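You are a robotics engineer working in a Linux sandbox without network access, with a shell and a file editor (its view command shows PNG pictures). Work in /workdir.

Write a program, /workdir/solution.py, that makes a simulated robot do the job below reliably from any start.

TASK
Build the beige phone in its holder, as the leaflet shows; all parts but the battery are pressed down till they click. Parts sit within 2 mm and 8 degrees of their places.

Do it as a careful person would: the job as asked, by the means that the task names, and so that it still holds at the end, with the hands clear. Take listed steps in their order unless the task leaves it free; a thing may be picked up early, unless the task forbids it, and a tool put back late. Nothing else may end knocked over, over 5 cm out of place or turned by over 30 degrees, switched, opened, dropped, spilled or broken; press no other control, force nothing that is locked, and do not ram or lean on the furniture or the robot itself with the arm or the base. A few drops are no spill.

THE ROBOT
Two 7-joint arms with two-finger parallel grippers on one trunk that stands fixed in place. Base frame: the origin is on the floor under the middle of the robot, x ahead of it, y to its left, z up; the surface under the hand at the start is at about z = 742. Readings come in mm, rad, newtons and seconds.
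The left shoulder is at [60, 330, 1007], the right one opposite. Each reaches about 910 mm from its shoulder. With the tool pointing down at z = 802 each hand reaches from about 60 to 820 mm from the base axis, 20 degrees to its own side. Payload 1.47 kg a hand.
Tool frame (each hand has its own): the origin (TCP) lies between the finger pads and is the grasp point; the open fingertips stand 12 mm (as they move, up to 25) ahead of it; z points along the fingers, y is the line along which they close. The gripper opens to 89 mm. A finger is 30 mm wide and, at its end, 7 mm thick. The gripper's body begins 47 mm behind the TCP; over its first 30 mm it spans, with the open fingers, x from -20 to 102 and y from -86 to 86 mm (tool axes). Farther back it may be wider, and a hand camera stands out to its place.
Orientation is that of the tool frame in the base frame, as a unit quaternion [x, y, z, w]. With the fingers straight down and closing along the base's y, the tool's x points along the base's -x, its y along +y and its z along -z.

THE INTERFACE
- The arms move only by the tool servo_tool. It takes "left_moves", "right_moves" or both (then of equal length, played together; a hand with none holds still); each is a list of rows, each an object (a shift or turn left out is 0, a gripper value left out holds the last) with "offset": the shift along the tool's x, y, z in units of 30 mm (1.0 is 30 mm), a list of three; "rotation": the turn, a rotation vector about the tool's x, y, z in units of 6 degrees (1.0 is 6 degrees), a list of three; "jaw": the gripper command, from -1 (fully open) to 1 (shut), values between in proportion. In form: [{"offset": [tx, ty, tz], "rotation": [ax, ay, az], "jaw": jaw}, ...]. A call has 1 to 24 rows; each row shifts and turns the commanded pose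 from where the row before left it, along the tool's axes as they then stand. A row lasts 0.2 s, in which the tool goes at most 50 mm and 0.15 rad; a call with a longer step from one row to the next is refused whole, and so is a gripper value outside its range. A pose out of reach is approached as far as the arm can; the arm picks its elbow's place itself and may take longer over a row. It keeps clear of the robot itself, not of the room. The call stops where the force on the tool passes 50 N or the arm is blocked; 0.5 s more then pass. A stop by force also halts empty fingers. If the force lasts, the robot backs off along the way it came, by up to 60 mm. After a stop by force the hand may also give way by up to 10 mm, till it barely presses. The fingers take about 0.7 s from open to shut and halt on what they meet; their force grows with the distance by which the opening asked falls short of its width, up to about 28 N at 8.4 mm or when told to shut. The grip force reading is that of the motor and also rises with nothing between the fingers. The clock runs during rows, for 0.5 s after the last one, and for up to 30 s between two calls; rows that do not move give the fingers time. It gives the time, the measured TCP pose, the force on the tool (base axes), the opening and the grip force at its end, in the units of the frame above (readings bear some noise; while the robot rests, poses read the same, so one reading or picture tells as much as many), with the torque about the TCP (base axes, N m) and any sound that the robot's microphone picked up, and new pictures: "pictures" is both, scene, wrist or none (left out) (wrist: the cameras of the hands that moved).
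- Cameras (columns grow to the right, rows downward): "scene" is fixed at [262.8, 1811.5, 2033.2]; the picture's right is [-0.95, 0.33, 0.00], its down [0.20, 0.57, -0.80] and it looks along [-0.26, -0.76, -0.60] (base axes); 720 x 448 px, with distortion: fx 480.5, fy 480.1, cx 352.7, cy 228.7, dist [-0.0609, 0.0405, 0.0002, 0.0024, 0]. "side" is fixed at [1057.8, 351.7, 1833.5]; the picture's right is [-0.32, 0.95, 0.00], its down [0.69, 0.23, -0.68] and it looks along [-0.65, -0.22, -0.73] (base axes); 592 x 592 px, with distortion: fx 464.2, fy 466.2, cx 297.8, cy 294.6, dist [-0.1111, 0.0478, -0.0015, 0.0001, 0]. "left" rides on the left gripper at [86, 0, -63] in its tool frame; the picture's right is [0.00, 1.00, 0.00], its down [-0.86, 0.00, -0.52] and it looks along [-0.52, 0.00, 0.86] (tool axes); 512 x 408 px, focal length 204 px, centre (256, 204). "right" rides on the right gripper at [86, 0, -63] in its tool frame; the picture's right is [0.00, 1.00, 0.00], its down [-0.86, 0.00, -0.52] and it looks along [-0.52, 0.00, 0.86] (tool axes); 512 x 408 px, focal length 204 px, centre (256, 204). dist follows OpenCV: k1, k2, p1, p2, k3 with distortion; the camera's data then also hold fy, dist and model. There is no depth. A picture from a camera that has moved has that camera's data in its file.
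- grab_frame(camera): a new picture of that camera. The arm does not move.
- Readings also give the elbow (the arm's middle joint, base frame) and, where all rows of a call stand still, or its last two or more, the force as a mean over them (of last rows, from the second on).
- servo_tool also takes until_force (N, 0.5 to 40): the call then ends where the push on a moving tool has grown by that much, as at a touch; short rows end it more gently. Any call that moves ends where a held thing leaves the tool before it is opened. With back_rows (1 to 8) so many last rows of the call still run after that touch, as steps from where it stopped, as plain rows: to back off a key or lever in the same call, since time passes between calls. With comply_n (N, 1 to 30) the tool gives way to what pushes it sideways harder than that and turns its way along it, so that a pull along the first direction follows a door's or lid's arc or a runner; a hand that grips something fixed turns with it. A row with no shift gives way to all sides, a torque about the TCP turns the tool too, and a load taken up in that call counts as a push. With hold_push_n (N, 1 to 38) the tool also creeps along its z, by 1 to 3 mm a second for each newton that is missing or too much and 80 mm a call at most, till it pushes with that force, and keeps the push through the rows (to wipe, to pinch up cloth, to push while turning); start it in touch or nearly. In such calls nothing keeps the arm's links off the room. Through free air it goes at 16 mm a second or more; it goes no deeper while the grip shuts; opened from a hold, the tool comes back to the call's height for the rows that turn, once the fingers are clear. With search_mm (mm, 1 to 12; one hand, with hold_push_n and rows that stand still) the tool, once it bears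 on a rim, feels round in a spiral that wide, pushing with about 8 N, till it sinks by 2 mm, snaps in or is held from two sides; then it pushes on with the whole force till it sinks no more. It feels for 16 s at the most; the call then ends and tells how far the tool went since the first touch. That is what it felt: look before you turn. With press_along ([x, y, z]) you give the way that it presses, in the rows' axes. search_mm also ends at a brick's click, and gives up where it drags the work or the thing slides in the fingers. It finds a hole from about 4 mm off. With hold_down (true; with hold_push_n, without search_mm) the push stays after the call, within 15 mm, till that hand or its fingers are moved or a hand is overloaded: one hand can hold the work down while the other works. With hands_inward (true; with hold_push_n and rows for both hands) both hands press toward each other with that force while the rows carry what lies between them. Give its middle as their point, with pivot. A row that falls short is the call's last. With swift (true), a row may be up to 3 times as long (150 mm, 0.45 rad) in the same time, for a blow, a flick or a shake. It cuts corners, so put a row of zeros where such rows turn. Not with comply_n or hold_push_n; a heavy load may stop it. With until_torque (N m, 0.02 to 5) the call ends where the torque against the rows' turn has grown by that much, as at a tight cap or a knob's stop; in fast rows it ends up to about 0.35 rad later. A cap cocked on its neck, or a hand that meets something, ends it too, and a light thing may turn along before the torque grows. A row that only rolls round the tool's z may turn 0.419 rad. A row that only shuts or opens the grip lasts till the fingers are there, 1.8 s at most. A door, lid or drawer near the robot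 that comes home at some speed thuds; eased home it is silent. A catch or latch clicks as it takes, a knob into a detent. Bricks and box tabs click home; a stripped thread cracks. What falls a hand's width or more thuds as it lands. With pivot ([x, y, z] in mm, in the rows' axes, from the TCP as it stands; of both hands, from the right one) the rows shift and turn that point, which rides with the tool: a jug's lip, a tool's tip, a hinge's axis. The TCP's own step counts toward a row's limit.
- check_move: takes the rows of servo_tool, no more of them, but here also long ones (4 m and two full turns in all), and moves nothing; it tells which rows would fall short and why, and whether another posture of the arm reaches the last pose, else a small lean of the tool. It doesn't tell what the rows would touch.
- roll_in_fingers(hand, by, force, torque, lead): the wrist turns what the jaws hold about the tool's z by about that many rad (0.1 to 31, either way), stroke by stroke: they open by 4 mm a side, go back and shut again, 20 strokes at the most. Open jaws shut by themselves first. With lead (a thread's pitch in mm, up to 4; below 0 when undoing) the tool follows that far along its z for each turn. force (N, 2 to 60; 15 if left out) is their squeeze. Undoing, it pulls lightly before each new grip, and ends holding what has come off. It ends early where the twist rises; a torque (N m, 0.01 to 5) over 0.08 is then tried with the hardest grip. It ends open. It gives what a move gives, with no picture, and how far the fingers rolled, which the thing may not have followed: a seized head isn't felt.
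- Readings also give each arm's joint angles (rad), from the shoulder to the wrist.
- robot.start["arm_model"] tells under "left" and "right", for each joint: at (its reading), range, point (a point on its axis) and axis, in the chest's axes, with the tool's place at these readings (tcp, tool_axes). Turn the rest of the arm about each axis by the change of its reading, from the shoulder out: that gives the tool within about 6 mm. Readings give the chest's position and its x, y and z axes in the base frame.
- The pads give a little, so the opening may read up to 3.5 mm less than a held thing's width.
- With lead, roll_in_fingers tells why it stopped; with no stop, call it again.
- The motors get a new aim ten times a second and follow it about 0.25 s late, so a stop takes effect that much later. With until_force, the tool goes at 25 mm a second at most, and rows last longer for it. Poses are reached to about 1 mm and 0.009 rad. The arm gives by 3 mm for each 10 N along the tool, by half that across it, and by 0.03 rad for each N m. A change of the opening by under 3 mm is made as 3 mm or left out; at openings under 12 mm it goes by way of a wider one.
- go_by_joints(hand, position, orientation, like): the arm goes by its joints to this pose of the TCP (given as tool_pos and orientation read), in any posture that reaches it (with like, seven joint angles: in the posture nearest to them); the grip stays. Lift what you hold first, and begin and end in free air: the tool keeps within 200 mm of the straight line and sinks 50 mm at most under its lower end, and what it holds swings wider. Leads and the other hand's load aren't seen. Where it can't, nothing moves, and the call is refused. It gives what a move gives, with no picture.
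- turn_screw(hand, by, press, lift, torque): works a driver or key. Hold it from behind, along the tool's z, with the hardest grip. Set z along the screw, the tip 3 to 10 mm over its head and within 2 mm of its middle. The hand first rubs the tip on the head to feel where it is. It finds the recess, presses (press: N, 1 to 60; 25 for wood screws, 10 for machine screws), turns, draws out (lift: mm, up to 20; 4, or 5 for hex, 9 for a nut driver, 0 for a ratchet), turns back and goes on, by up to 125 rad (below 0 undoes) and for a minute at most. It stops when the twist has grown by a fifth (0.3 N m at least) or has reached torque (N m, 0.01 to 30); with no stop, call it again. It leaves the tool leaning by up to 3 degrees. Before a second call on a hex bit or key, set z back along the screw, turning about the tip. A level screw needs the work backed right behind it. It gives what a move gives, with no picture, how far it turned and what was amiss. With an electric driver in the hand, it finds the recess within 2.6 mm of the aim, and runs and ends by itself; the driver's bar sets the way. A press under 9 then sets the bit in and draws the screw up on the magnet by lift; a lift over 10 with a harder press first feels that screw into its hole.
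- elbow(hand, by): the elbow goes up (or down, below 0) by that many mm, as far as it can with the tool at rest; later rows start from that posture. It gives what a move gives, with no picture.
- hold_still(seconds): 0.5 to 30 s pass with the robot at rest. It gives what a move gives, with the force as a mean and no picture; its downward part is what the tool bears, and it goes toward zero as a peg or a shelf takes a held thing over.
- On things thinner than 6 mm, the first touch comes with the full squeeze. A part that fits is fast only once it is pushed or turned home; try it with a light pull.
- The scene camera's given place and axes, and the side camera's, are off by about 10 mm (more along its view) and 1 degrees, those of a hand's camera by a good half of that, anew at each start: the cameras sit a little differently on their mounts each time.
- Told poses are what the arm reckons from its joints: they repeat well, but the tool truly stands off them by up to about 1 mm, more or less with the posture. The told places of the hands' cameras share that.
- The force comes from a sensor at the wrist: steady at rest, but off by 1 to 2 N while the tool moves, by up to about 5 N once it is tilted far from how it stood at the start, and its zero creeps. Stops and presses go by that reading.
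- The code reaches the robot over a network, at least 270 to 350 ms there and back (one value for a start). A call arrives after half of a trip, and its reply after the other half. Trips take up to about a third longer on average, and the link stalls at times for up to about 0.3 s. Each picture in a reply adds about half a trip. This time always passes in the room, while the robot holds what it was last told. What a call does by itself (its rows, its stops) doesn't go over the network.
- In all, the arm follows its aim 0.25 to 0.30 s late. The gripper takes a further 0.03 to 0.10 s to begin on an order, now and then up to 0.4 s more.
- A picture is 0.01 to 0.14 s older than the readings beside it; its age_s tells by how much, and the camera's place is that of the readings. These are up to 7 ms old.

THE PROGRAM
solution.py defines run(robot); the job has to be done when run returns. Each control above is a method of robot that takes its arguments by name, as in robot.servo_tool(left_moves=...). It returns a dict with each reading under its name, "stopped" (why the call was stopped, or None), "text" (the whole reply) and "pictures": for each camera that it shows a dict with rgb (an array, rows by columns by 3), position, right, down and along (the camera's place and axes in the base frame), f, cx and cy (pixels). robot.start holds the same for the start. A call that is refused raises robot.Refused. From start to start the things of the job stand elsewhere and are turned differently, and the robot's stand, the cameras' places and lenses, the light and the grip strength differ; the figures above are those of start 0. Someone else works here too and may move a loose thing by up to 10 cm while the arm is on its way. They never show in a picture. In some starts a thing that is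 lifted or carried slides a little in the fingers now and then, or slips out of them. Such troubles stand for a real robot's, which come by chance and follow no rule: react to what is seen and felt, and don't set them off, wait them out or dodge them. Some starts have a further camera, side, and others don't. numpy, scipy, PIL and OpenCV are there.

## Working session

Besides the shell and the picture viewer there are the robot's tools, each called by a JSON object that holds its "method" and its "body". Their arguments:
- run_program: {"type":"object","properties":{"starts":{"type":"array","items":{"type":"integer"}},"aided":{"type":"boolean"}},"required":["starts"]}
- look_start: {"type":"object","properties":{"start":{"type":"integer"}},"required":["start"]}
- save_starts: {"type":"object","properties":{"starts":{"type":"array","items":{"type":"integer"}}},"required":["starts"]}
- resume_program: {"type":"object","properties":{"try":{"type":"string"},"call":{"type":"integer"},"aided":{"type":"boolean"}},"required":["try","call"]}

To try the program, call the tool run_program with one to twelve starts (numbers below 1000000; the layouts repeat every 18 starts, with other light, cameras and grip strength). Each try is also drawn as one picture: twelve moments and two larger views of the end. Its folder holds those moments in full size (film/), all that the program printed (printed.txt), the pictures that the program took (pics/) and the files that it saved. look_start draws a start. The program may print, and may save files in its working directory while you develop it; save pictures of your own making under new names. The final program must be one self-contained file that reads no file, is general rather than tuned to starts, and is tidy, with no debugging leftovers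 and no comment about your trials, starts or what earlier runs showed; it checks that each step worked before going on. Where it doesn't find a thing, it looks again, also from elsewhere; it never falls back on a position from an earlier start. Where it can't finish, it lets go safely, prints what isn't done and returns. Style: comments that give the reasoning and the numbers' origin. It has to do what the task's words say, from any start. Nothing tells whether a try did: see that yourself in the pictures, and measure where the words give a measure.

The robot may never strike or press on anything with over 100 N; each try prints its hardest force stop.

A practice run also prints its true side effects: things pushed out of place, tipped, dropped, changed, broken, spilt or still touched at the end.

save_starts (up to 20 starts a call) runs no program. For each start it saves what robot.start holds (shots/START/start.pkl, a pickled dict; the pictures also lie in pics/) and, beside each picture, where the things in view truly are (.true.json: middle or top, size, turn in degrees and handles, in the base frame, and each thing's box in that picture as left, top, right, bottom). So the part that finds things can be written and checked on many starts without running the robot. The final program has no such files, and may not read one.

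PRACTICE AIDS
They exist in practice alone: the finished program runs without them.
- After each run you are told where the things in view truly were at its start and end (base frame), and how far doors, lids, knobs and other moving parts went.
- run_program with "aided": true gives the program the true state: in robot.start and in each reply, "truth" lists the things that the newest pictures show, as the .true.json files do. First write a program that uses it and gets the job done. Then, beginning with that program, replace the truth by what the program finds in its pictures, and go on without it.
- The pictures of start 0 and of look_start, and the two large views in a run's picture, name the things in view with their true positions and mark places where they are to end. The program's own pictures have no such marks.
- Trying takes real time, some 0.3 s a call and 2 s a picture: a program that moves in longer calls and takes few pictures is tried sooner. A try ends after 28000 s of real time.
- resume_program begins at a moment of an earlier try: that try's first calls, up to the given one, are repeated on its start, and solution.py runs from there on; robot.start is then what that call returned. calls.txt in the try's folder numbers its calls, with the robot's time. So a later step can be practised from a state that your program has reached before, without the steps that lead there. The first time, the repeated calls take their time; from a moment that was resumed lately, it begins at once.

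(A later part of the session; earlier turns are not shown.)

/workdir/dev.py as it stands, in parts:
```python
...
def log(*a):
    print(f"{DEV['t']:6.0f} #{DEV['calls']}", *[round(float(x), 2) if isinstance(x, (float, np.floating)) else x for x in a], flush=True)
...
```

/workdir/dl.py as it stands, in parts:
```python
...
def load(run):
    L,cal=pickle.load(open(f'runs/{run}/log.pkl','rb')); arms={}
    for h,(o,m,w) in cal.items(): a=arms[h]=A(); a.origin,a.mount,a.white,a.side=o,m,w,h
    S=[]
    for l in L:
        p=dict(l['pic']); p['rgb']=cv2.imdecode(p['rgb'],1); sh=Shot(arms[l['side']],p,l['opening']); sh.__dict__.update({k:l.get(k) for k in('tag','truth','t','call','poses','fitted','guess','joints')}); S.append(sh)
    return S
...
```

```bash
cd /workdir; cat src/g_plan.py
```

```text
# ---------------------------------------------------------------------------------------------
# Planning. Each choice is made by trying many poses of the hand against a map of heights.
# Costs have no unit: 1 is a slight drawback, and 5 a serious one.
# ---------------------------------------------------------------------------------------------
LEAST_LEAN, MOST_LEAN = -30, 66  # beyond these the camera or the wrist meets the table
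MOST_DROP = 1.8                  # a part let go this far above its pocket still finds its way in
NEXT_KIT = [box(-420, -308, -204, 150, 0, 30, 'black'), box(-420, -296, 42, 140, 0, 90, 'black')]  # on the grey mat
GRIP_ROOM, RELEASE_ROOM = 8.0, 5.0  # how much wider than the part the fingers open


def grid_points(*ranges):
    return np.stack(combinations(*ranges), 1)


BODY = np.concatenate([  # the palm, the camera, the wrist, and all places that the sixth joint may take
    grid_points([-20, 0, 20], np.linspace(-86, 86, 13), [-47]), grid_points([50, 75, 102], np.linspace(-40, 40, 5), [-47]),
    grid_points([115], np.linspace(-40, 40, 5), [-77]),
    *[towards(np.arange(0, 360, 30)) * (45, 60, 0) - back * UP for back in (77, 110, 150, 200)],
    towards(np.arange(0, 360, 20)) * (WRIST_OFFSET + 50) - WRIST_BEHIND_TCP * UP])


def finger_points(narrow, wide):
    """Points on the fingers, at all openings between these two."""
    half, across = FINGER_HALF_WIDTH, np.linspace(narrow / 2, wide / 2 + FINGER_THICKNESS, 5 + int((wide - narrow) / 16))
    one = np.concatenate([
        grid_points(np.linspace(-half, half, 11), across, [0]), grid_points([-half, half], across[::2], [-3, -7, -12, -20]),
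        *[grid_points([-half, 0, half], [wide / 2 + thickness], [-back]) for back, thickness in ((12, 9), (25, 16), (50, 45))]])
    return np.r_[one, one * (1, -1, 1)] + max(tip_depth(narrow), tip_depth(wide)) * UP


def cheapest(costs, further_costs):
    """The index and the value of the least sum. The further costs are dear, and are worked out only as needed."""
    order = np.argsort(costs)[:np.isfinite(costs).sum()]
    best, least = None, np.inf
    for first in range(0, len(order), 1000):
        batch = order[first:first + 1000]
        if costs[batch[0]] >= least:
            break
        sums = costs[batch] + further_costs(batch)
        if sums.min() < least:
            best, least = batch[sums.argmin()], sums.min()
    return best, least


def barred(wrong):
    return np.where(wrong, np.inf, 0.0)


class Room:
    """Where the hand may go among these things. The leaflet's foot is taken to stand at y = `leaflet`."""

    def __init__(self, things, leaflet):
        heights = Heights([*things, (NEXT_KIT, np.eye(4))], BARE_BENCH)
        y = Heights.LOW[1] + Heights.STEP * np.arange(len(heights.map), dtype=np.float32)
        heights.map = np.maximum(heights.map, 1.75 * (y[:, None] - np.float32(leaflet)))  # it leans back by 30 degrees
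        self.tight, self.easy, self.wide = (heights.grown(by) for by in (0.5, 2.0, 8.0))

    def body_cost(self, tools):
        gap = self.wide.gaps(tools, BODY)
        return barred(gap < 3) + np.maximum(12 - gap, 0) / 9

    def way(self, arm, goal, opening):
        """Poses that take the hand, and what it holds, up and across to above the goal."""
        points = np.r_[BODY, finger_points(*sorted((opening, arm.opening)))]
        if arm.load:
            points = np.r_[points, carry(arm.load[1], arm.load[0].fine.points)]
        way = arm.sweep_to(goal)
        for _ in range(3):
            beyond = np.maximum(-arm.spare_reach(way[1:-1]) - 3, 0)
            way[1:-1, :3, 3] -= beyond[:, None] * towards(bearing(arm.flanges(way[1:-1])))
            way[:, 2, 3] = (way[:, 2, 3] + np.maximum(12 - self.wide.gaps(way, points), 0)).max()
        return way

    def view_cost(self, tools):
        """Open fingers stay well above what is known, and above any part that may have come to lie there."""
        fingers = finger_points(FULL_OPENING, FULL_OPENING)
        return barred((self.wide.gaps(tools, np.r_[BODY, fingers]) < 10) | (carry_all(tools, fingers)[..., 2].min(1) < 22))

    def view_like(self, arm, camera, heading, lean):
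        """The pose with the camera as nearly so as the arm can, and its cost."""
        back, up, aside, more, tilt = combinations(range(0, 330, 15), (0, 30, 60), range(-60, 61, 20), (0, 10, 20), range(0, 31, 6))
        outward = towards(bearing(camera - arm.shoulder))
        rotations = (Rotation.from_rotvec(np.cross(outward, UP) * tilt[:, None], degrees=True).as_matrix()
                     @ tool_turn(heading + aside, lean + more))
        tools = poses_of(rotations, camera + up[:, None] * UP - back[:, None] * outward - rotations @ arm.mount[:3, 3])
        costs = back / 10 + up / 15 + np.abs(aside) / 15 + more / 8 + tilt / 10 + arm.strain(tools)
        best, cost = cheapest(costs, lambda batch: self.view_cost(tools[batch]))
        return tools[best], cost

    def close_view(self, arm, part, earlier):
        """The best pose for a close look at the part, from another side than the earlier ones, and its cost."""
        middle = carry(part.pose, part.middle)
        heading, lean, behind, height = combinations(range(0, 360, 20), (-24, -12, 0, 15, 30, 45), range(-50, 51, 10),
                                                     (55, 70, 85, 100, 120, 150, 190))
        lines = towards(heading) * np.tan(np.radians(behind))[:, None] + UP  # from the part to the camera
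        rotations, length = tool_turn(heading, lean), height * np.linalg.norm(lines, axis=1)
        tools = poses_of(rotations, middle + lines * height[:, None] - rotations @ arm.mount[:3, 3])
        # The picture runs from 14 degrees ahead of the tool's axis to the palm, 60 degrees behind it.
        spread = np.degrees(np.arctan((0.4 * part.size[:2].max() + 10) / length))
        costs = barred((behind + lean < spread - 14) | (behind + lean > 60 - spread)) + length / 25 + arm.strain(tools)
        costs += np.abs(arm.twist(tools) - arm.twist(arm.tool)) / 120 + np.maximum(np.abs(behind) - (30 if earlier else 5), 0) / 12
        for shot in earlier:
            other = shot.camera[:3, 3] - middle
            cosine = lines @ other / np.linalg.norm(lines, axis=1) / np.linalg.norm(other)
            costs += np.maximum(40 - np.degrees(np.arccos(np.clip(cosine, -1, 1))), 0) / 5
        rays = middle + lines[:, None] * np.arange(3, 40, 2)[:, None]
        costs += 5 * (self.easy.at(rays) > rays[..., 2]).any(1)
        best, cost = cheapest(costs, lambda batch: self.view_cost(tools[batch]))
        return tools[best], cost

    def press_pose(self, arm, spot):
        """The best pose with the shut fingertips on this spot, and its cost."""
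        tilts = [(0, 0)] + [pair for tilt in (3, 6, 10, 15, 22) for pair in ((tilt, 0), (0, tilt), (0, -tilt))]
        heading, tilt, x, y = combinations(range(0, 360, 15), range(len(tilts)), (0, 5, -5, 9, -9, 12, -12), (0, 2.5, -2.5, 4.5, -4.5))
        lean, roll = np.array(tilts)[tilt].T
        costs = (x / 12) ** 4 + (y / 4.5) ** 4 + (lean + np.abs(roll)) / 5 + 2 * (tilt > 0)
        # Tilted fingertips bear with their lower edge.
        x, y = np.where(lean > 0, -FINGER_HALF_WIDTH, x), np.where(roll != 0, FINGER_THICKNESS * np.sign(roll), y)
        rotations = tool_turn(heading, lean, roll)
        tools = poses_of(rotations, spot - np.einsum('hij,hj->hi', rotations, np.c_[x, y, np.full(len(x), tip_depth(0))]))
        costs += arm.strain(tools) + np.abs(arm.twist(tools) - arm.twist(arm.tool)) / 180
        fingers = finger_points(0, 0)

        def clearance(batch):
            return (barred(self.tight.gaps(tools[batch], fingers) < 0.3) + self.body_cost(tools[batch])
                    + 2 * (self.easy.gaps(tools[batch], fingers) < 0.3) + 0.3 * (self.wide.gaps(tools[batch], fingers) < 0.3))

        best, cost = cheapest(costs, clearance)
        return tools[best], cost


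class Grips:
    """The ways to take a part as it lies by one pair of faces: poses of the tool in the part's axes, with costs."""

    def __init__(self, part, faces, room):
        self.part, self.width, self.room = part, faces.width, room
        height, tip = faces.top - faces.foot, tip_depth(faces.width)
        spots = grid_points(np.linspace(-0.45, 0.45, 9) * faces.length, [0], np.linspace(-0.42, 0.42, 6) * height)
        middle = pose(turn('z', faces.angle + 90), (faces.x, faces.y, (faces.foot + faces.top) / 2))
        along, depth = combinations(np.arange(-21, 21.1, 1.5), np.arange(-4, 12, 0.5))
        tools, costs, self.slant = [np.zeros((0, 4, 4))], [np.zeros(0)], 0.0
        for heading, pitch in zip(*combinations((0, 180), range(0, 360, 3))):
            rotation = tool_turn(heading, pitch)
            world = (part.pose @ middle)[:3, :3] @ rotation
            _, lean, roll = tool_angles(world)
            if world[2, 2] > 0 or not LEAST_LEAN <= lean <= MOST_LEAN or abs(world[2, 1]) > 0.62 or (abs(lean) > 16 and pitch % 6):
                continue
            # The share of the faces that lies well inside the pads, against what a sure grip needs.
            x, _, z = (spots @ rotation).T
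            inside = np.minimum(FINGER_HALF_WIDTH - np.abs(x + along[:, None]), depth[:, None] - z)
            cover = np.clip(inside / 1.5, 0, 1).mean(1) * faces.length * height / (min(faces.length, 12) * min(height, 3))
            # Reaching far past the faces' lower edge gains nothing.
            down = -world[2]
            past = FINGER_HALF_WIDTH * abs(down[0]) - along * down[0] + depth * down[2] - (x * down[0] + z * down[2]).max()
            kept = (cover > 0.2) & (past < 4)
            tools.append(middle @ poses_of(rotation, -np.c_[along, 0 * along, tip - depth][kept] @ rotation.T))
            costs.append((2 / np.minimum(cover[kept], 1) - 2) + np.abs(along[kept]) / 40 + abs(lean) / 40 + abs(roll) / 20
                         + np.maximum(past[kept] - 1.5, 0) / 5 + faces.cost)
            self.slant = abs(world[2, 1])
        self.tools, self.costs = np.concatenate(tools), np.concatenate(costs)
        self.opening = min(self.width + GRIP_ROOM * (1 + self.slant), FULL_OPENING)
        corners = grid_points([-FINGER_HALF_WIDTH, FINGER_HALF_WIDTH], [-self.width / 2 - 1, self.width / 2 + 1], [tip])
        kept = room.tight.gaps(part.pose @ self.tools, corners) > -0.3
        self.tools, self.costs = self.tools[kept], self.costs[kept]
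        self.crowding = np.full(len(self.tools), np.nan)

    def pick_costs(self, indices):
        """What the things round the part add to the costs of these grips."""
        new = np.unique(indices[np.isnan(self.crowding[indices])])
        tools, fingers = self.part.pose @ self.tools[new], finger_points(self.width, self.opening)
        if len(new):
            self.crowding[new] = (barred(self.room.tight.gaps(tools, fingers) < -0.3) + self.room.body_cost(tools)
                                  + 2 * (self.room.easy.gaps(tools, fingers) < -0.3))
        return self.crowding[indices]


# A way to move a part: the tool's pose in the part's axes, and the part's pose when it is let go.
Move = namedtuple('Move', 'cost arm width opening grip goal')
NO_MOVE = Move(np.inf, None, None, None, None, None)


def move_to_place(grips, arm):
    """The best way for this arm to take the part straight to its place with one of these grips."""
    part, room = grips.part, grips.room
    goals = part.rest @ poses_of(turn('z', np.arange(0, 360, max(part.period, 30))), np.zeros(3))
    which, goal = combinations(np.arange(len(grips.tools)), np.arange(len(goals)))
    tools = goals[goal] @ grips.tools[which]
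    lean = tool_angles(tools)[1]
    costs = ((grips.costs + arm.strain(part.pose @ grips.tools))[which] + arm.strain(tools) + np.abs(lean) / 30
             + barred(tools[:, 2, 2] > 0))
    fingers = finger_points(grips.width, grips.width + RELEASE_ROOM)

    def drop(heights, batch):
        return np.maximum(-heights.gaps(tools[batch], fingers), 0)

    def clearance(batch):
        tight = drop(room.tight, batch)
        return (grips.pick_costs(which[batch]) + barred(tight > MOST_DROP) + tight
                + 0.6 * np.minimum(drop(room.easy, batch), 3) + room.body_cost(tools[batch]))

    best, cost = cheapest(costs, clearance)
    if best is None:
        return NO_MOVE
    return Move(cost, arm, grips.width, grips.opening, grips.tools[which[best]],
                shifted(goals[goal[best]], drop(room.tight, [best]) * UP))


def move_to_mat(grips, arm, spot_costs, upper):
    """The best way for this arm to lay the part on the mat with this axis of it up."""
    part, room = grips.part, grips.room
    ups = upper @ grips.tools[:, :3, :3]
    if not len(ups) or abs(ups[0, 1]) > 0.3:
        return NO_MOVE
    wanted = np.degrees(np.arctan2(ups[:, 0], -ups[:, 2]))
    lean = np.clip(wanted, LEAST_LEAN, MOST_LEAN)
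    # Let go askew, a part falls onto its foot from up to 50 degrees off, but stays on a side only from under 20.
    short = np.abs(wanted - lean) / (32 if upper[2] else 14)
    hands = poses_of(tool_turn(0, lean), np.zeros(3))
    held = hands @ np.linalg.inv(grips.tools)
    lowest = carry_all(held, part.rough.hull)[..., 2].min(1)
    tips = -FINGER_HALF_WIDTH * np.abs(np.sin(np.radians(lean))) - tip_depth(grips.width) * np.cos(np.radians(lean))
    drop = np.maximum(lowest - tips, 0)
    costs = (grips.costs + arm.strain(part.pose @ grips.tools) + barred((short > 1.2) | (drop > 4))
             + 4 * short ** 2 + drop ** 2 / 4)
    x, y, heading = combinations(range(-230, 231, 15), range(-185, 126, 15), range(0, 360, 20))
    fingers = finger_points(grips.width, grips.opening)
    for _ in range(6):
        best, cost = cheapest(costs, grips.pick_costs)
        if best is None:
            break
        lying = shifted(held[best], (drop[best] - lowest[best]) * UP - carry(held[best], part.middle) * (1, 1, 0))
        goals = poses_of(turn('z', heading), np.c_[x, y, 0 * x]) @ lying
        tools = goals @ grips.tools[best]
        spot, more = cheapest(
            arm.strain(tools) + distance(goals, part.pose) / 300 + spot_costs.of_use(goals),
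            lambda batch: spot_costs.of_ground(goals[batch]) + room.body_cost(tools[batch])
            + (barred(room.easy.gaps(tools[batch], fingers) < -0.5) if part.small else 0))
        if spot is not None:
            return Move(cost + more, arm, grips.width, grips.opening, grips.tools[best], goals[spot])
        costs[np.abs(lean - lean[best]) < 4] = np.inf
    return NO_MOVE


class Spots:
    """Judges places on the mat to lay a part down."""

    def __init__(self, part, arms, others, keep_from):
        self.part, self.keep_from = part, keep_from
        # Other parts are drawn raised, so that they can be told from the pads.
        self.ground = Heights([(prisms, shifted(place, 20 * UP)) for prisms, place in others], BARE_BENCH).grown(6)
        reach = [arm.spare_reach(pose(tool_turn(0), part.rest[:3, 3])) for arm in arms]
        self.fitters = [arm for arm, spare in zip(arms, reach) if spare >= min(max(reach), 10)]
        margin = 16 if part.small else 4  # room for the fingers when it is taken up again
        self.footprint = grid_points(*[np.linspace(-1, 1, int(size / 8) + 5) * (size / 2 + margin) for size in part.size[:2]], [0])

    def of_use(self, goals):
        """It should lie within easy reach of an arm that can fit it, turned as it goes in."""
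        above = poses_of(tool_turn(0), goals[:, :3, 3])
        spare = np.max([arm.spare_reach(above) for arm in self.fitters], 0)
        costs = np.maximum(40 - spare, 0) / 15 + np.abs(self.part.spin(goals)) / 120
        for spot in self.keep_from:
            costs += barred(distance(goals, spot) < self.part.size.max() / 2 + 50)
        return costs

    def of_ground(self, goals):
        """Bare mat is best; a large part may also lie on pads."""
        flat = poses_of(turn('z', bearing(goals[:, :3, 0])), goals[:, :3, :3] @ self.part.middle + goals[:, :3, 3])
        under = self.ground.at(carry_all(flat, self.footprint))
        return (barred((under.max(1) > 8) | (under.min(1) < 0)) + 4 * (under > 1).mean(1)
                + (under.max(1) > 1) * (20 if self.part.small else 1))
```

```bash
cd /workdir; cat src/h_job.py; cat dev.py; cat dl.py; cat fake.py
```

```text
# ---------------------------------------------------------------------------------------------
# The job
# ---------------------------------------------------------------------------------------------
# Twist of the hand, camera ahead of and beside the phone's middle, and lean: the turns show where the camera sits.
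CALIBRATION_VIEWS = [(-120, 45, 40, 0), (-50, 10, -30, 25), (0, 45, 50, 0), (0, 45, -50, 0), (60, 10, 30, 25), (120, 45, -40, 0)]
SURVEY_ROWS, SURVEY_COLUMNS = (-140, -55, 30, 115, 170), (-210, -70, 70, 200)
SEARCH_LOW, SEARCH_HIGH = np.array([-300, -235]), np.array([285, 200])  # the mat and a few cm round it
MOST_PRESS = 38.0       # N; push fits take up to 30, and the robot stops itself at 50
SIDE_STIFFNESS = 2.7    # N for each mm that the arm gives way across the tool


class Job:
    def __init__(self, robot):
        self.robot = robot
        self.arms = [Arm(robot, side) for side in ('left', 'right')]
        self.parts = leaflet()
        self.at_work = set(self.arms)  # the arms that are not parked
        self.leaflet = 150.0
        self.rooms = {}

    # ----- the bench as it is known

    def things(self, *left_out):
        return [(part.prisms, part.pose) for part in self.parts if part.pose is not None and part not in left_out]

    def loose_parts(self):
        return [part for part in self.parts if not part.fitted]

    def room(self, *left_out):
        things = self.things(*left_out)
        key = (self.leaflet, *(place.tobytes() for _, place in things))
        if key not in self.rooms:
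            self.rooms = {**dict(list(self.rooms.items())[-1:]), key: Room(things, self.leaflet)}
        return self.rooms[key]

    def switching(self, arm):
        return 0.0 if arm in self.at_work else 1.0

    # ----- moving

    def park(self, arm):
        side = np.sign(arm.shoulder_in_base[1])
        goal = inverse(arm.origin) @ pose(tool_turn(10 * side), arm.shoulder_in_base + (270, 70 * side, 30))
        self.go(arm, goal, FULL_OPENING)
        self.at_work.discard(arm)

    def travel(self, arm, goal, opening=None):
        """Takes the hand over the things on the bench to a pose in free air. Only one arm works at a time."""
        for other in self.at_work - {arm}:
            self.park(other)
        self.at_work.add(arm)
        self.go(arm, goal, opening)

    def go(self, arm, goal, opening):
        room = self.room(*(arm.load or ())[:1])
        step = STEADY if arm.load else FAST
        for _ in range(3):
            way = room.way(arm, goal, arm.opening if opening is None else opening)
            arm.follow(way, step, opening)
            self.check_load(arm)
            if arm.is_at(way[-1], 8):
                arm.follow([way[-1], goal], STEADY)
                self.check_load(arm)
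                if arm.is_at(goal, 3):
                    return
            log('MISS', arm.side, arm.tool[:3, 3] - goal[:3, 3], angle_between(arm.tool, goal), arm.joints, arm.twist(goal), arm.spare_reach(goal), tool_angles(goal))  #D
            if not arm.is_at(way[-1], 8):
                # A joint is at its end. Going by the joints, the hand may sink by 50 mm.
                arm.rise(70)
                arm.unwind(shifted(way[-1], 70 * UP))
                self.check_load(arm)
        raise Trouble(f'the {arm.side} arm does not reach its goal')

    def check_load(self, arm):
        if arm.load and arm.opening < arm.load[2] - 4:
            part, held, _ = arm.load
            part.pose, arm.load = arm.tool @ held, None
            part.pose[2, 3] = BARE_BENCH.at(part.pose[:3, 3])
            raise Trouble(f'the {part.name} slipped out of the fingers')

    # ----- finding the phone

    def find_phone(self):
        """Sets the arms' origins roughly, from the first pictures or else from further ones."""
        shots = [Shot(arm, self.robot.start['pictures'][arm.side], arm.opening) for arm in self.arms]
        for x in (420, 560, 300, None):
            mat = find_mat(shots)
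            if mat is not None:
                score, frame, _ = max((match_frame(shot, mat, 130, range(-180, 180, 4), [1.0]) for shot in shots[-2:]),
                                      key=lambda match: match[0])
                log('phone', score, frame[:3, 3], bearing(frame[:3, 0]))  #D
                if score > 0.4:
                    for arm in self.arms:
                        arm.origin = arm.origin @ frame
                    return
            for arm in self.arms if x else ():
                goal = pose(tool_turn(0, 20), (x, 170 * np.sign(arm.shoulder[1]), 260))
                arm.follow(arm.sweep_to(goal), FAST)
                shots.append(arm.look())
        raise Trouble('the phone is not in sight')

    def calibrate(self, arm):
        """The camera's told place is several mm off. Views of the frame from all round, and a touch, correct that."""
        for _ in range(3):
            shots = []
            for twist, ahead, aside, lean in CALIBRATION_VIEWS:
                heading = bearing(-arm.shoulder) + twist * np.sign(arm.shoulder_in_base[1])
                camera = ahead * towards(heading) + aside * towards(heading + 90) + 135 * UP
                self.travel(arm, self.room().view_like(arm, camera, heading, lean)[0], FULL_OPENING)
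                shots.append(arm.look())
            before = arm.origin, arm.mount
            matches = [match_frame(shot, (0, 0), 30, np.arange(-6, 7, 1.5), np.arange(0.88, 1.13, 0.04)) for shot in shots]
            share = fit_frame(arm, shots, matches)
            log('share', share, [round(float(m[0]), 2) for m in matches])  #D
            if share > 0.5:
                self.feel_height(arm)
                fit_frame(arm, shots)
                arm.white = white_balance(shots)
                return
            arm.origin, arm.mount = before
        raise Trouble(f'the {arm.side} camera does not make out the frame')

    def feel_height(self, arm):
        """Touches the floor of the battery's pocket."""
        tool, cost = self.room().press_pose(arm, np.array([0, -11, RIM + 0.5]))
        if np.isfinite(cost):
            floor = shifted(tool, (POCKET_FLOOR - RIM - 0.5) * UP)
            self.travel(arm, shifted(floor, 14 * UP), 0)
            arm.lower(shifted(floor, -10 * UP))
            arm.look()
            tips = carry_all(np.array([arm.tool, floor]), finger_points(0, 0))[..., 2].min(1)
            arm.rise(15)
            log('touch', arm.side, tips[0] - tips[1], tool_angles(tool))  #D
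            arm.origin = shifted(arm.origin, (tips[0] - tips[1]) * UP)

    # ----- finding parts

    def survey(self):
        """Looks over the whole mat and finds the loose parts, the plainest first."""
        self.leaflet = 150.0
        stops = {arm: [] for arm in self.arms}
        for i, x in enumerate(SURVEY_COLUMNS):
            for y in SURVEY_ROWS[::(-1) ** i]:
                camera = np.array([x, y, 130.0])
                options = [(*self.room().view_like(arm, camera, 90, 10), arm) for arm in self.arms]
                tool, cost, arm = min(options, key=lambda option: option[1] + np.linalg.norm(camera - option[2].shoulder) / 300)
                if np.isfinite(cost):
                    stops[arm].append(tool)
        views = []
        for arm in sorted(self.arms, key=self.switching):
            for tool in stops[arm]:
                self.travel(arm, tool, FULL_OPENING)
                log_tag('survey')  #D
                views.append(View(arm.look()))
        # Until a part is looked for, its score is taken at the most that its size allows.
        open_parts = {part: (None, 14 * part.size[:2].prod()) for part in self.loose_parts()}
        for part in open_parts:
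            part.pose = None
        while open_parts:
            part = max(open_parts, key=lambda each: open_parts[each][1])
            place, score = open_parts.pop(part)
            if place is None:
                found = Search(part, views, self.things()).run(SEARCH_LOW, SEARCH_HIGH)
                if found[0] is not None:
                    open_parts[part] = found
                continue
            part.pose = place
            log_found('survey', part, place, score, self.arms[0])  #D
            for other, (guess, worth) in open_parts.items():
                if guess is not None and distance(place, guess) < (part.size.max() + other.size.max()) / 2 + 5:
                    open_parts[other] = (None, worth)

    def look_closely(self, part):
        """Looks at where the part should be, from two sides. Returns whether it is there, and corrects its pose."""
        for _ in range(2):
            self.leaflet = max(150.0, carry(part.pose, part.rough.hull)[:, 1].max() + 12)
            shots, room = [], self.room()
            for _ in range(2):
                tool, _, arm = min(((*room.close_view(arm, part, shots), arm) for arm in self.arms),
                                   key=lambda option: option[1] + self.switching(option[2]))
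                self.travel(arm, tool, FULL_OPENING)
                log_tag(part.name)  #D
                shots.append(arm.look())
            middle, views = carry(part.pose, part.middle)[:2], [View(shot) for shot in shots]
            place, score = Search(part, views, self.things(part)).run(middle - 25, middle + 25, part.pose)
            log_found('close', part, place, score, arm)  #D
            if score < part.size[:2].prod():
                return False
            moved, part.pose = distance(place, part.pose), place
            if moved < 12:
                break
        return True

    def locate(self, part):
        for _ in range(3):
            if part.pose is not None and self.look_closely(part):
                return
            self.survey()
        raise Trouble(f'the {part.name} is not to be found')

    # ----- handling parts

    def plan(self, part, to_place, keep_from=(), without=()):
        """The best move of the part to its place (if that is asked for and is not much worse) or onto the mat."""
        room = self.room(part, *without)
        options = [(grips, arm) for grips in [Grips(part, faces, room) for faces in part.grips] for arm in self.arms]

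        def best(moves):
            return min(moves, key=lambda move: move.cost + 0.3 * self.switching(move.arm))

        direct = best(move_to_place(*option) for option in options) if to_place else NO_MOVE
        if direct.cost < 4 + 3 * part.detours:
            return direct, True
        spots = Spots(part, self.arms, self.things(part, *without), keep_from)
        # A part is righted a quarter turn at a time. If there is no room for that, it first moves as it lies.
        upper = part.upper_side(part.pose)
        better = [UP] if upper[2] >= 0 else np.rint(towards(np.arange(0, 360, 90)))
        detour = best(move_to_mat(*option, spots, side) for option in options for side in better)
        if upper[2] < 1 and detour.cost > 12:
            plain = best(move_to_mat(*option, spots, upper) for option in options)
            detour = best([detour, plain._replace(cost=plain.cost + 12 + 3 * part.detours)])
        log('direct', direct.cost, 'detour', detour.cost)  #D
        return (direct, True) if direct.cost < detour.cost + 3 + 3 * part.detours else (detour, False)

    def pick_up(self, part, move):
        arm, tool = move.arm, part.pose @ move.grip
        log_move(part, move)  #D
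        self.travel(arm, shifted(tool, (part.size.min() + 8) * UP), move.opening)
        arm.settle(shifted(tool, (part.size.min() + 8) * UP))
        log_hand(self, 'hover', arm, part, part.pose)  #D
        if arm.lower(tool) > 2:
            arm.rise(15)
            raise Trouble(f'the fingers met something over the {part.name}')
        arm.settle(tool)
        miss = (inverse(tool) @ arm.tool)[:3, 3]
        arm.open_to(0)
        log('  grip', part.name, 'miss', miss, 'width', arm.opening, '/', move.width)  #D
        if not move.width - 3.5 < arm.opening < move.width + 2:
            arm.open_to(move.opening)
            arm.rise(15)
            raise Trouble(f'the fingers did not close on the {part.name} as they should')
        arm.load = (part, shifted(inverse(move.grip), -miss * (1, 0, 1)), arm.opening)
        arm.rise(12)
        self.check_load(arm)
        log_hand(self, 'lifted', arm, part, arm.tool @ arm.load[1])  #D

    def put_down(self, move, room_to_open):
        arm = move.arm
        part, held, _ = arm.load
        tool = move.goal @ inverse(held)
        self.travel(arm, shifted(tool, 10 * UP))
        arm.settle(shifted(tool, 10 * UP))
        log_hand(self, 'above', arm, part, arm.tool @ held)  #D
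        early = arm.lower(shifted(tool, -4 * UP)) - 4
        self.check_load(arm)
        log('  touch', early, 'off', (arm.tool @ held)[:3, 3] - part.rest[:3, 3])  #D
        log_hand(self, 'down', arm, part, arm.tool @ held)  #D
        part.pose, arm.load = part.laid_flat(arm.tool @ held), None
        arm.open_to(move.width + room_to_open)
        arm.rise(15)

    def press_home(self, part):
        """Presses with the shut fingertips, harder step by step, till it clicks. Returns whether it did."""
        room, spot = self.room(part), carry(part.seat, part.press)
        tool, cost, arm = min(((*room.press_pose(arm, spot), arm) for arm in self.arms),
                              key=lambda option: option[1] + self.switching(option[2]))
        self.travel(arm, shifted(tool, 10 * UP), 0)
        arm.settle(shifted(tool, 10 * UP))
        idle, clicks = arm.feel(), arm.clicks
        arm.lower(shifted(tool, -3 * UP))
        force, pushed = arm.feel() - idle, np.zeros(3)
        log('  press', part.name, arm.side, 'cost', cost, tool_angles(tool), 'at', arm.tool[:3, 3] - tool[:3, 3], force)  #D
        while arm.clicks == clicks and force[2] < MOST_PRESS and pushed[2] > -18:
            # The arm gives way aslant under the push, and the side force that comes of it would jam the part.
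            shift = force * (1, 1, 0) / SIDE_STIFFNESS - 1.3 * UP
            force, pushed = arm.feel(shift) - idle, pushed + shift
            log('     ', arm.tool[:3, 3] - tool[:3, 3], force)  #D
        arm.feel(-pushed)
        arm.rise(12)
        return arm.clicks > clicks

    def fit(self, part):
        """Works on the part, one step at a time and with a fresh look before each, till it is in."""
        last = None
        for _ in range(12):
            try:
                self.locate(part)
                if distance(part.pose * 1, part.rest) < 2.5 and part.apart(part.pose, part.rest) < 2.5 + part.size.max() / 12 and last != 'press':
                    last = 'press'
                    if part.press is None or self.press_home(part):
                        part.pose, part.fitted = part.seat, True
                        log_found('FITTED', part, part.pose, 0, self.arms[0])  #D
                        return
                    if DEV_SKIP:  #D
                        part.pose, part.fitted = part.seat, True  #D
                        log_found('GAVEUP', part, part.pose, 0, self.arms[0])  #D
                        return  #D
                    continue
                last = 'move'
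                move, to_place = self.plan(part, part.pose[2, 2] > np.cos(np.radians(14)))
                if move.arm is None:
                    raise Trouble(f'there is no way to grip the {part.name}')
                self.pick_up(part, move)
                self.put_down(move, RELEASE_ROOM if to_place else GRIP_ROOM)
                part.detours += not to_place
            except Trouble as trouble:
                log('TROUBLE', trouble)  #D
                if any(arm.load for arm in self.arms):
                    raise
        raise Trouble(f'the {part.name} is not in its place')

    def do(self):
        self.find_phone()
        for arm in self.arms:
            self.calibrate(arm)
        self.survey()
        for part in self.parts:
            self.fit(part)
        for arm in list(self.at_work):
            self.park(arm)


def run(robot):
    job = Job(robot)
    log_job(job)  #D
    try:
        job.do()
    except Trouble as trouble:
        print(f'Not done: {trouble}.')


# ----- development only
import pickle, time, contextlib, traceback
np.set_printoptions(precision=1, suppress=True, linewidth=200)
DEV = dict(t=0, truth={}, tag='cal', shots=[], job=None, calls=0, states=[])
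DEV_SKIP = True
REN = {'new main board': 'main board', 'new battery': 'battery'}
def log(*a):
    print(f"{DEV['t']:6.0f} #{DEV['calls']}", *[round(float(x), 2) if isinstance(x, (float, np.floating)) else x for x in a], flush=True)
def log_tag(t): DEV['tag'] = t
def log_job(j): DEV['job'] = j
def log_reply(arm, r):
    if r is not arm.robot.start: DEV['calls'] += 1
    DEV['t'] = r['time_s']; DEV['reply'] = r
    if r.get('truth') and (r.get('pictures') or not DEV['truth']): DEV['truth'] = {**DEV['truth'], **{REN.get(t['name'], t['name']): {**t, 't': DEV['t']} for t in r['truth']}}
    if r.get('heard'): log('HEARD', r['heard'])
    if r.get('stopped') and 'as much as was asked' not in r['stopped']: log('STOP', r['stopped'][:200])
def log_shot(shot, pic):
    j = DEV['job']; p = dict(pic); p['rgb'] = cv2.imencode('.png', shot.rgb)[1]
    DEV['shots'].append(dict(tag=DEV['tag'], side=shot.arm.side, pic=p, opening=shot.opening, truth=DEV['truth'], t=DEV['t'], call=DEV['calls'], joints=shot.arm.joints,
                             poses={q.name: q.pose for q in j.parts}, fitted=[q.name for q in j.parts if q.fitted]))
def truth_error(part, P, arm):
    t = DEV['truth'].get(part.name)
    if t is None or P is None: return 'no truth'
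    T = inverse(arm.origin) @ pose(turn('z', t['yaw']), t['centre']); c = carry(P, (0, 0, part.size[2] / 2))
    return f"err {c - T[:3, 3]} yaw {wrap(bearing(P[:3, 0]) - bearing(T[:3, 0]), part.period):.0f} tilt {tilt_of(P):.0f}/{t['tilt']}" + (' (old)' if t['t'] < DEV['t'] else '')
def log_found(kind, part, P, score, arm):
    log(kind, part.name, None if P is None else P[:3, 3], None if P is None else round(bearing(P[:3, 0])), f'score {score:.0f} ({score / part.size[:2].prod():.1f})', truth_error(part, P, arm))
def log_move(part, m):
    a, b = part.pose @ m.grip, m.goal @ m.grip
    log('MOVE', part.name, m.arm.side, 'cost', m.cost, 'w', m.width, 'pick', tool_angles(a).round(), 'put', tool_angles(b).round(), 'tw', round(m.arm.twist(a)), round(m.arm.twist(b)),
        'tip', carry(m.grip, (0, 0, tip_depth(m.width))), 'goal', m.goal[:3, 3], round(tilt_of(m.goal)))
def log_hand(job, kind, arm, part, P):
    log_tag(kind + ':' + part.name); arm.look(); DEV['shots'][-1]['guess'] = P
    log('  ' + kind, truth_error(part, P, arm))
_run = run
def run(robot):
    t0 = time.process_time()
    with open('out.txt', 'w') as f, contextlib.redirect_stdout(f):
        try: _run(robot)
        except Exception: traceback.print_exc(file=f)
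        log('END cpu', time.process_time() - t0)
    j = DEV['job']
    pickle.dump((DEV['shots'], {a.side: (a.origin, a.mount, a.white) for a in j.arms}), open('log.pkl', 'wb'))
    print('left:', [p.name for p in j.parts if not p.fitted], round(DEV['t']))
"""Loads the dev log of a run: shots with the job's state."""
from fake import *
class A: pass
def load(run):
    L,cal=pickle.load(open(f'runs/{run}/log.pkl','rb')); arms={}
    for h,(o,m,w) in cal.items(): a=arms[h]=A(); a.origin,a.mount,a.white,a.side=o,m,w,h
    S=[]
    for l in L:
        p=dict(l['pic']); p['rgb']=cv2.imdecode(p['rgb'],1); sh=Shot(arms[l['side']],p,l['opening']); sh.__dict__.update({k:l.get(k) for k in('tag','truth','t','call','poses','fitted','guess','joints')}); S.append(sh)
    return S
PARTS={p.name:p for p in leaflet()}
def true_pose(sh,n):
    t=sh.truth[n]; P=inverse(sh.arm.origin)@pose(turn('z',t['yaw']),t['centre']); P[2,3]-=PARTS[n].size[2]/2; return P
def crop(sh,c,things=(),half=22,px=240,gam=.7):
    import copy
    c=np.array(c,float); p=sh.pixels(c); r=half*204/max(carry(inverse(sh.camera),c)[2],1); h=px/2; k=h/r
    M=np.array([[k,0,h-k*p[0]],[0,k,h-k*p[1]]]); b=copy.copy(sh)
    b.rgb=np.clip(255*(cv2.warpAffine(sh.rgb,M,(px,px),flags=cv2.INTER_CUBIC)/255.)**gam,0,255).astype(np.uint8); b.focal=sh.focal*k; b.centre=sh.centre*k+M[:,2]
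    if not things: return b.rgb
    pt,dp=draw(b,things,None,1); e=(pt!=np.roll(pt,1,0))|(pt!=np.roll(pt,1,1)); im=b.rgb.copy(); im[e]=(255,0,255); return im
def sheet(ims,cols=4,name='v/a.png'):
    ims=list(ims)
    while len(ims)%cols: ims.append(ims[0]*0)
    cv2.imwrite(name,np.vstack([np.hstack(ims[i:i+cols]) for i in range(0,len(ims),cols)])[...,::-1])
"""Offline check of the planner: parts at the poses found in run 009, no pictures."""
import pickle,sys,time,glob
exec(compile(open('/workdir/solution.py').read(),'solution.py','exec'))
cv2.setNumThreads(1)
class R:
    class Refused(Exception): pass
def setup(s):
    R.start=pickle.load(open(f'shots/{s}/start.pkl','rb')); job=Job(R); log_job(job)
    ph=pickle.load(open('v/phones.pkl','rb'))[s]
    for a in job.arms: a.origin=shifted(ph,-25*UP)
    cl={**{n:(P,) for n,P in pickle.load(open(f'v/known{s}.pkl','rb')).items()},**pickle.load(open(f'v/close{s}.pkl','rb'))}
    for p in job.parts: p.pose=cl[p.name][0]
    return job
if __name__=='__main__':
  for s in map(int,sys.argv[1:]):
    job=setup(s); print('---',s)
    for p in job.parts:
        t0=time.time(); job.leaflet=max(150.0, carry(p.pose, p.rough.hull)[:, 1].max() + 12)
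        for k in range(4):
            m,tp=job.plan(p,p.pose[2,2]>.97)
            if m.arm is None: print('NO MOVE',p.name,p.pose[:3,3],tilt_of(p.pose)); break
            log_move(p,m)
            if tp: break
            p.pose=p.laid_flat(m.goal); p.pose[2,3]-=carry(p.pose,p.rough.hull)[:,2].min(); p.detours+=1
        if p.press:
            r=[job.room(p).press_pose(a,carry(p.seat,p.press)) for a in job.arms]; t,c=min(r,key=lambda x:x[1])
            if c>.5: print('   press',round(c,1),tool_angles(t))
        if time.time()-t0>4: print('   time',round(time.time()-t0))
        p.pose,p.fitted=p.seat,True
```

```bash
cd /workdir; nproc; free -g | head -2; ls runs | tail -8; ls runs/017_start4 | head; sed -n 1,12p runs/017_start4/calls.txt; grep -n "MISS\|refused" runs/017_start*/out.txt | cut -c1-220 | head -30; grep -n "def resume" -A22 exp_common.py
```

```text
2
               total        used        free      shared  buff/cache   available
Mem:               3           0           3           0           0           3
012_start12
013_start12
014_start12
015_start12
016_start13
016_start16
017_start0
017_start4
calls.txt
film
film.png
log.pkl
out.txt
pics
printed.txt
solution.py
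1 10.5 s servo_tool
2 12.2 s servo_tool
3 13.5 s servo_tool
4 16.5 s servo_tool
5 20.4 s servo_tool
6 21.4 s servo_tool
7 25.5 s servo_tool
8 26.8 s servo_tool
9 27.9 s servo_tool
10 31.5 s servo_tool
11 32.8 s servo_tool
12 34.0 s servo_tool
runs/017_start0/out.txt:25:   244 #117 MISS left [-5.  -9.5 -0.1] 7.1 [175.4 -78.5 -92.9 100.9 -73.1 100.9  21. ] -19.52 112.66 [ 60. -24.  -0.]
runs/017_start4/out.txt:25:   249 #117 MISS left [257.8 472.8 -18.9] 66.03 [ 54.   56.1 -30.2  24.1  22.4 113.9 -14.2] -4.53 292.62 [144.9   0.   -0. ]
runs/017_start4/out.txt:136:   773 #382 MISS right [ 14.2   1.  241.8] 2.64 [ 40.7  56.3 -20.2  21.4  -2.7 117.6 -56.3] 48.73 35.12 [-140.  -24.   -0.]
runs/017_start4/out.txt:137:   774 #383 refused it found no way there; nothing moved
runs/017_start4/out.txt:138:   778 #384 MISS right [ 12.6  -0.9 244. ] 0.3 [ 43.   54.8 -25.   24.8   0.  115.9 -59.4] 48.73 35.12 [-140.  -24.   -0.]
runs/017_start4/out.txt:139:   779 #385 refused it found no way there; nothing moved
runs/017_start4/out.txt:140:   782 #386 MISS right [ 14.1  -2.4 248.6] 0.15 [ 42.6  56.  -25.2  21.8   0.  117.6 -59.8] 48.73 35.12 [-140.  -24.   -0.]
runs/017_start4/out.txt:141:   783 #387 refused it found no way there; nothing moved
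runs/017_start4/out.txt:225:  1166 #584 MISS right [ 26.2  -0.9 250.7] 4.79 [  32.1   55.9  -20.4   21.7   17.1  103.4 -100.8] 101.64 22.22 [-95.  -0.  -0.]
runs/017_start4/out.txt:226:  1167 #585 refused it found no way there; nothing moved
runs/017_start4/out.txt:227:  1170 #586 MISS right [ 26.8  -7.4 255.4] 0.59 [  31.2   52.2  -10.5   27.     8.4  100.9 -103.2] 101.64 22.22 [-95.  -0.  -0.]
runs/017_start4/out.txt:228:  1172 #587 refused it found no way there; nothing moved
runs/017_start4/out.txt:229:  1175 #588 MISS right [ 28.4  -8.  259. ] 0.26 [  28.7   54.5   -1.1   21.8    0.8  103.6 -102.1] 101.64 22.22 [-95.  -0.  -0.]
runs/017_start4/out.txt:230:  1176 #589 refused it found no way there; nothing moved
runs/017_start4/out.txt:247:  1353 #683 MISS left [381.9 528.8 -59.4] 61.7 [57.5 56.8 -2.4 29.2  2.  94.2  4.6] -4.53 292.62 [144.9   0.   -0. ]
runs/017_start4/out.txt:269:  1678 #852 MISS right [16.1 26.2  4.5] 12.24 [175.3 -85.7 -88.3  79.3 -93.9  98.3 126.7] -107.74 55.02 [70. 10. -0.]
runs/017_start4/out.txt:283:  1939 #986 MISS left [344.5 531.7 -59.4] 58.16 [ 65.2  54.  -32.6  38.8  26.3  91.6  -2.8] -4.53 292.62 [144.9   0.   -0. ]
runs/017_start4/out.txt:314:  2311 #1176 MISS right [62.6 95.5 38. ] 40.4 [175.5 -80.6 -92.3  84.4 -74.6  84.3 128. ] -74.64 42.29 [120.  15.  -0.]
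runs/017_start4/out.txt:317:  2334 #1186 MISS right [-472.6 -358.4  -83.7] 43.04 [ 68.4  28.7 -24.8  85.8  34.9  67.1  81. ] 4.53 292.62 [124.9   0.   -0. ]
runs/017_start4/out.txt:521:  6506 #3367 MISS left [-3.  -2.1 21.1] 1.71 [ 175.4  -91.3  -88.4   71.1 -134.3  104.5  104.1] 80.18 42.58 [180.  45.  -0.]
runs/017_start4/out.txt:522:  6509 #3369 MISS left [-3.  -2.1 21.2] 1.71 [ 175.4  -91.3  -88.4   71.1 -134.3  104.5  104.1] 80.18 42.58 [180.  45.  -0.]
runs/017_start4/out.txt:523:  6511 #3371 MISS left [-3.  -2.1 21.2] 1.71 [ 175.4  -91.3  -88.4   71.1 -134.3  104.5  104.1] 80.18 42.58 [180.  45.  -0.]
42:def resume(robot,run):
43-    st=pickle.load(open(f'/workdir/shots/{run.split("start")[1]}/start.pkl','rb')); cal=pickle.load(open(f'/workdir/runs/{run}/log.pkl','rb'))[1]
44-    now=robot.start; print(list(now))
45-    class R:
46-        start=st
47-    arms=[Arm(R,h) for h in ('left','right')]
48-    for a in arms:
49-        a.robot=robot; a.note(now)
50-        if a.side in cal: a.mount,a.phone=CAL[a.side]=cal[a.side]
51-    return arms
52-def say(a,tag,text=False):
53-    r=a.reply; F=a.force@a.phone[:3,:3]
54-    print(tag,'tip',carry(inverse(a.phone),tip(a)),'ang',tool_angles(inverse(a.phone)@a.tool),'F',F,'w',a.opening,'t',r['time_s'],(r['stopped'] or '')[:18],{k:v for k,v in r.items() if k.split('_')[0] not in('left','right','text','pictures','truth','time','stopped','chest position','chest axes') and 'joints allow' not in k and not k.startswith('stopped')} or '')
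55-    if text: print(r['text'])
56-_note=Arm.note
57-def note(self,reply):
58-    if reply.get('heard'): print('   HEARD',reply['heard'],reply['time_s'])
59-    return _note(self,reply)
60-Arm.note=note
61-def straight(a,goal):
62-    p0,R0=a.tool[:3,3],a.tool[:3,:3]; rv=Rotation.from_matrix(R0.T@goal[:3,:3]).as_rotvec(); d=goal[:3,3]-p0
63-    n=max(1,int(np.ceil(max(np.linalg.norm(d)/30,np.linalg.norm(rv)/.13)))); rows=[];R=R0
64-    for i in range(n):
```

```bash
cd /workdir; export OMP_NUM_THREADS=1 OPENBLAS_NUM_THREADS=1; python3 - <<'E'
import pickle,numpy as np
np.set_printoptions(precision=2,suppress=True,linewidth=200)
s=pickle.load(open('shots/4/start.pkl','rb'))
for h in('left','right'):
    m=s['arm_model'][h]
    for k,v in m.items(): print(h,k,np.array(v).tolist())
L,cal=pickle.load(open('runs/017_start4/log.pkl','rb'))
for l in L[:110]:
    if l['tag'] in('cal','survey') or ':' not in l['tag'] or l['tag'].startswith('down'): print(int(l['t']),l['side'][0],l['tag'][:14],l['joints'].round().astype(int).tolist())
E
```

```text
left at [0.83462, -0.18727, -0.33301, 1.94726, -0.06213, 1.37253, -2.62096]
left range [[-3.05433, 3.05433], [-2.02458, 2.05949], [-3.05433, 3.05433], [-0.05236, 3.15905], [-3.05433, 3.05433], [-1.65806, 3.10669], [-3.05433, 3.05433]]
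left point [[60.0, 330.0, 0.0], [60.0, 330.0, 0.0], [23.4, 370.4, 287.9], [68.8, 345.8, 297.1], [376.0, 175.8, 305.3], [376.0, 175.8, 305.3], [441.9, 138.1, 208.2]]
left axis [[0.0, 0.0, -1.0], [0.7411, 0.6714, 0.0], [0.125, -0.138, -0.9825], [0.4847, 0.8726, -0.0609], [-0.851, 0.4865, 0.1976], [0.4963, 0.8681, 0.0001], [0.0006, -0.0004, 1.0]]
left slides [False, False, False, False, False, False, False]
left tcp [441.8, 138.2, 58.4]
left tool_axes [[-1.0, -0.0013, 0.0006], [-0.0013, 1.0, 0.0004], [-0.0006, 0.0004, -1.0]]
right at [1.16605, -0.23527, -0.66235, 2.1581, -0.15586, 1.17426, -2.56424]
right range [[-3.05433, 3.05433], [-2.02458, 2.05949], [-3.05433, 3.05433], [-0.05236, 3.15905], [-3.05433, 3.05433], [-1.65806, 3.10669], [-3.05433, 3.05433]]
right point [[60.0, -330.0, 0.0], [60.0, -330.0, 0.0], [33.1, -392.8, 284.9], [78.6, -368.5, 294.6], [374.6, -189.8, 233.0], [374.6, -189.8, 233.0], [438.3, -148.3, 136.0]]
right axis [[0.0, 0.0, 1.0], [-0.9192, 0.3937, 0.0], [-0.0917, -0.2142, 0.9725], [-0.4894, 0.8602, 0.1433], [0.7727, 0.5039, -0.386], [-0.5462, 0.8377, 0.0001], [0.0001, 0.0002, -1.0]]
right slides [False, False, False, False, False, False, False]
right tcp [438.3, -148.3, -13.8]
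right tool_axes [[-1.0, -0.0005, -0.0001], [-0.0005, 1.0, 0.0002], [0.0001, 0.0002, -1.0]]
21 l cal [46, 43, -16, 82, 13, 56, -129]
27 l cal [44, 20, -15, 123, 51, 33, -97]
34 l cal [65, 31, -38, 109, 25, 48, -22]
38 l cal [74, 31, -37, 109, 24, 49, -11]
44 l cal [104, 43, -62, 121, 26, 31, 55]
50 l cal [72, 56, -53, 80, 46, 67, 97]
60 l cal [80, 47, -52, 102, 45, 55, 69]
78 r cal [41, 29, -14, 106, 9, 47, -131]
84 r cal [35, 26, -12, 114, 47, 37, -97]
90 r cal [70, 28, -33, 112, 21, 47, -9]
95 r cal [62, 28, -36, 113, 23, 46, -21]
101 r cal [97, 47, -58, 110, 23, 36, 59]
107 r cal [87, 45, -58, 103, 45, 58, 98]
116 r cal [79, 44, -52, 104, 43, 53, 67]
124 r survey [64, 56, -50, 83, 37, 56, 56]
128 r survey [71, 54, -50, 87, 36, 55, 60]
133 r survey [80, 54, -51, 89, 35, 56, 67]
138 r survey [111, 36, -62, 125, 32, 43, 74]
142 r survey [101, 35, -61, 126, 32, 40, 64]
146 r survey [89, 36, -59, 123, 34, 39, 54]
150 r survey [79, 37, -57, 120, 34, 40, 47]
155 r survey [100, 23, -78, 146, 29, 28, 43]
159 r survey [117, 24, -85, 150, 30, 29, 50]
164 r survey [137, 28, -91, 152, 35, 33, 60]
168 r survey [150, 33, -90, 151, 39, 39, 71]
172 r survey [156, 36, -86, 146, 41, 44, 82]
186 l survey [104, -80, -92, 130, -85, 72, 9]
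191 l survey [121, -81, -94, 115, -85, 73, 11]
195 l survey [137, -81, -96, 98, -84, 73, 10]
199 l survey [157, -82, -98, 79, -86, 75, 31]
204 l survey [171, -83, -96, 53, -81, 80, -2]
209 l survey [126, -78, -92, 130, -88, 72, 31]
213 l survey [108, -78, -90, 145, -88, 72, 29]
218 l survey [125, -76, -88, 152, -90, 72, 53]
246 l port board [68, 55, -34, 70, 26, 75, -21]
267 r port board [155, -24, -130, 120, -55, 53, -65]
294 r down:port boar [171, -48, -120, 106, -50, 57, -62]
302 r port board [163, -48, -122, 104, -49, 57, -64]
307 r port board [173, -50, -118, 104, -76, 70, -59]
338 r main board [101, -45, -92, 147, -63, 52, -47]
354 l main board [53, 43, 8, 83, -12, 78, -10]
381 l down:main boar [37, 43, 2, 85, -2, 52, -6]
399 r main board [62, 25, -33, 124, 23, 37, -12]
406 r main board [55, 37, -29, 101, -8, 53, -70]
438 r front camera [57, 37, -16, 95, -3, 51, -79]
455 l front camera [29, 19, -1, 125, -3, 61, -5]
477 l down:front cam [37, 25, -14, 122, 10, 34, 62]
484 l front camera [36, 17, -6, 127, 16, 45, 43]
494 l front camera [25, 23, -1, 123, -44, 34, -74]
521 l down:front cam [35, 48, 3, 75, -3, 56, -6]
542 r front camera [44, 23, -17, 122, 12, 36, -7]
547 r front camera [38, 42, -16, 84, 10, 80, -5]
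580 r earpiece [47, 13, -14, 132, 1, 47, -12]
596 l earpiece [43, 30, 3, 105, -29, 58, -50]
623 l down:earpiece [49, 47, -14, 79, 13, 56, 77]
631 l earpiece [56, 47, -13, 79, 12, 55, 85]
635 l earpiece [41, 47, -4, 80, 34, 52, 82]
673 l wide camera [32, 18, -8, 126, 11, 47, 20]
680 l wide camera [22, 24, -3, 121, -41, 31, -81]
708 l down:wide came [46, 43, -15, 85, 13, 53, 72]
715 l wide camera [45, 42, -8, 87, 22, 54, 71]
723 l wide camera [33, 45, 4, 80, -25, 70, -47]
761 l main camera [22, 35, 5, 99, -15, 55, -39]
790 r main camera [48, 44, -23, 84, 7, 61, -58]
806 l main camera [24, 44, 8, 83, -23, 73, -32]
831 l down:main came [27, 45, 10, 83, -9, 51, -5]
840 l main camera [13, 41, 19, 92, -16, 50, -57]
845 l main camera [30, 49, 12, 74, -35, 67, -60]
884 l speaker box [14, 13, 22, 137, -28, 37, -55]
902 r speaker box [59, 23, -11, 117, -3, 64, -15]
929 r down:speaker b [53, 25, -14, 116, 9, 40, -11]
937 r speaker box [52, 15, -14, 134, 7, 32, -13]
942 r speaker box [52, 26, -14, 114, 6, 53, -10]
976 r headphone sock [56, 5, -9, 142, 1, 46, 0]
982 r headphone sock [57, 16, -9, 131, -31, 43, -52]
1005 r down:headphone [49, 34, -9, 101, 8, 46, -9]
1013 r headphone sock [49, 20, -10, 126, 6, 34, -10]
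1018 r headphone sock [47, 38, -9, 90, 3, 76, -8]
1050 r vibration moto [55, -3, -6, 153, 1, 42, 3]
1067 l vibration moto [21, 20, 37, 128, -39, 57, -29]
```

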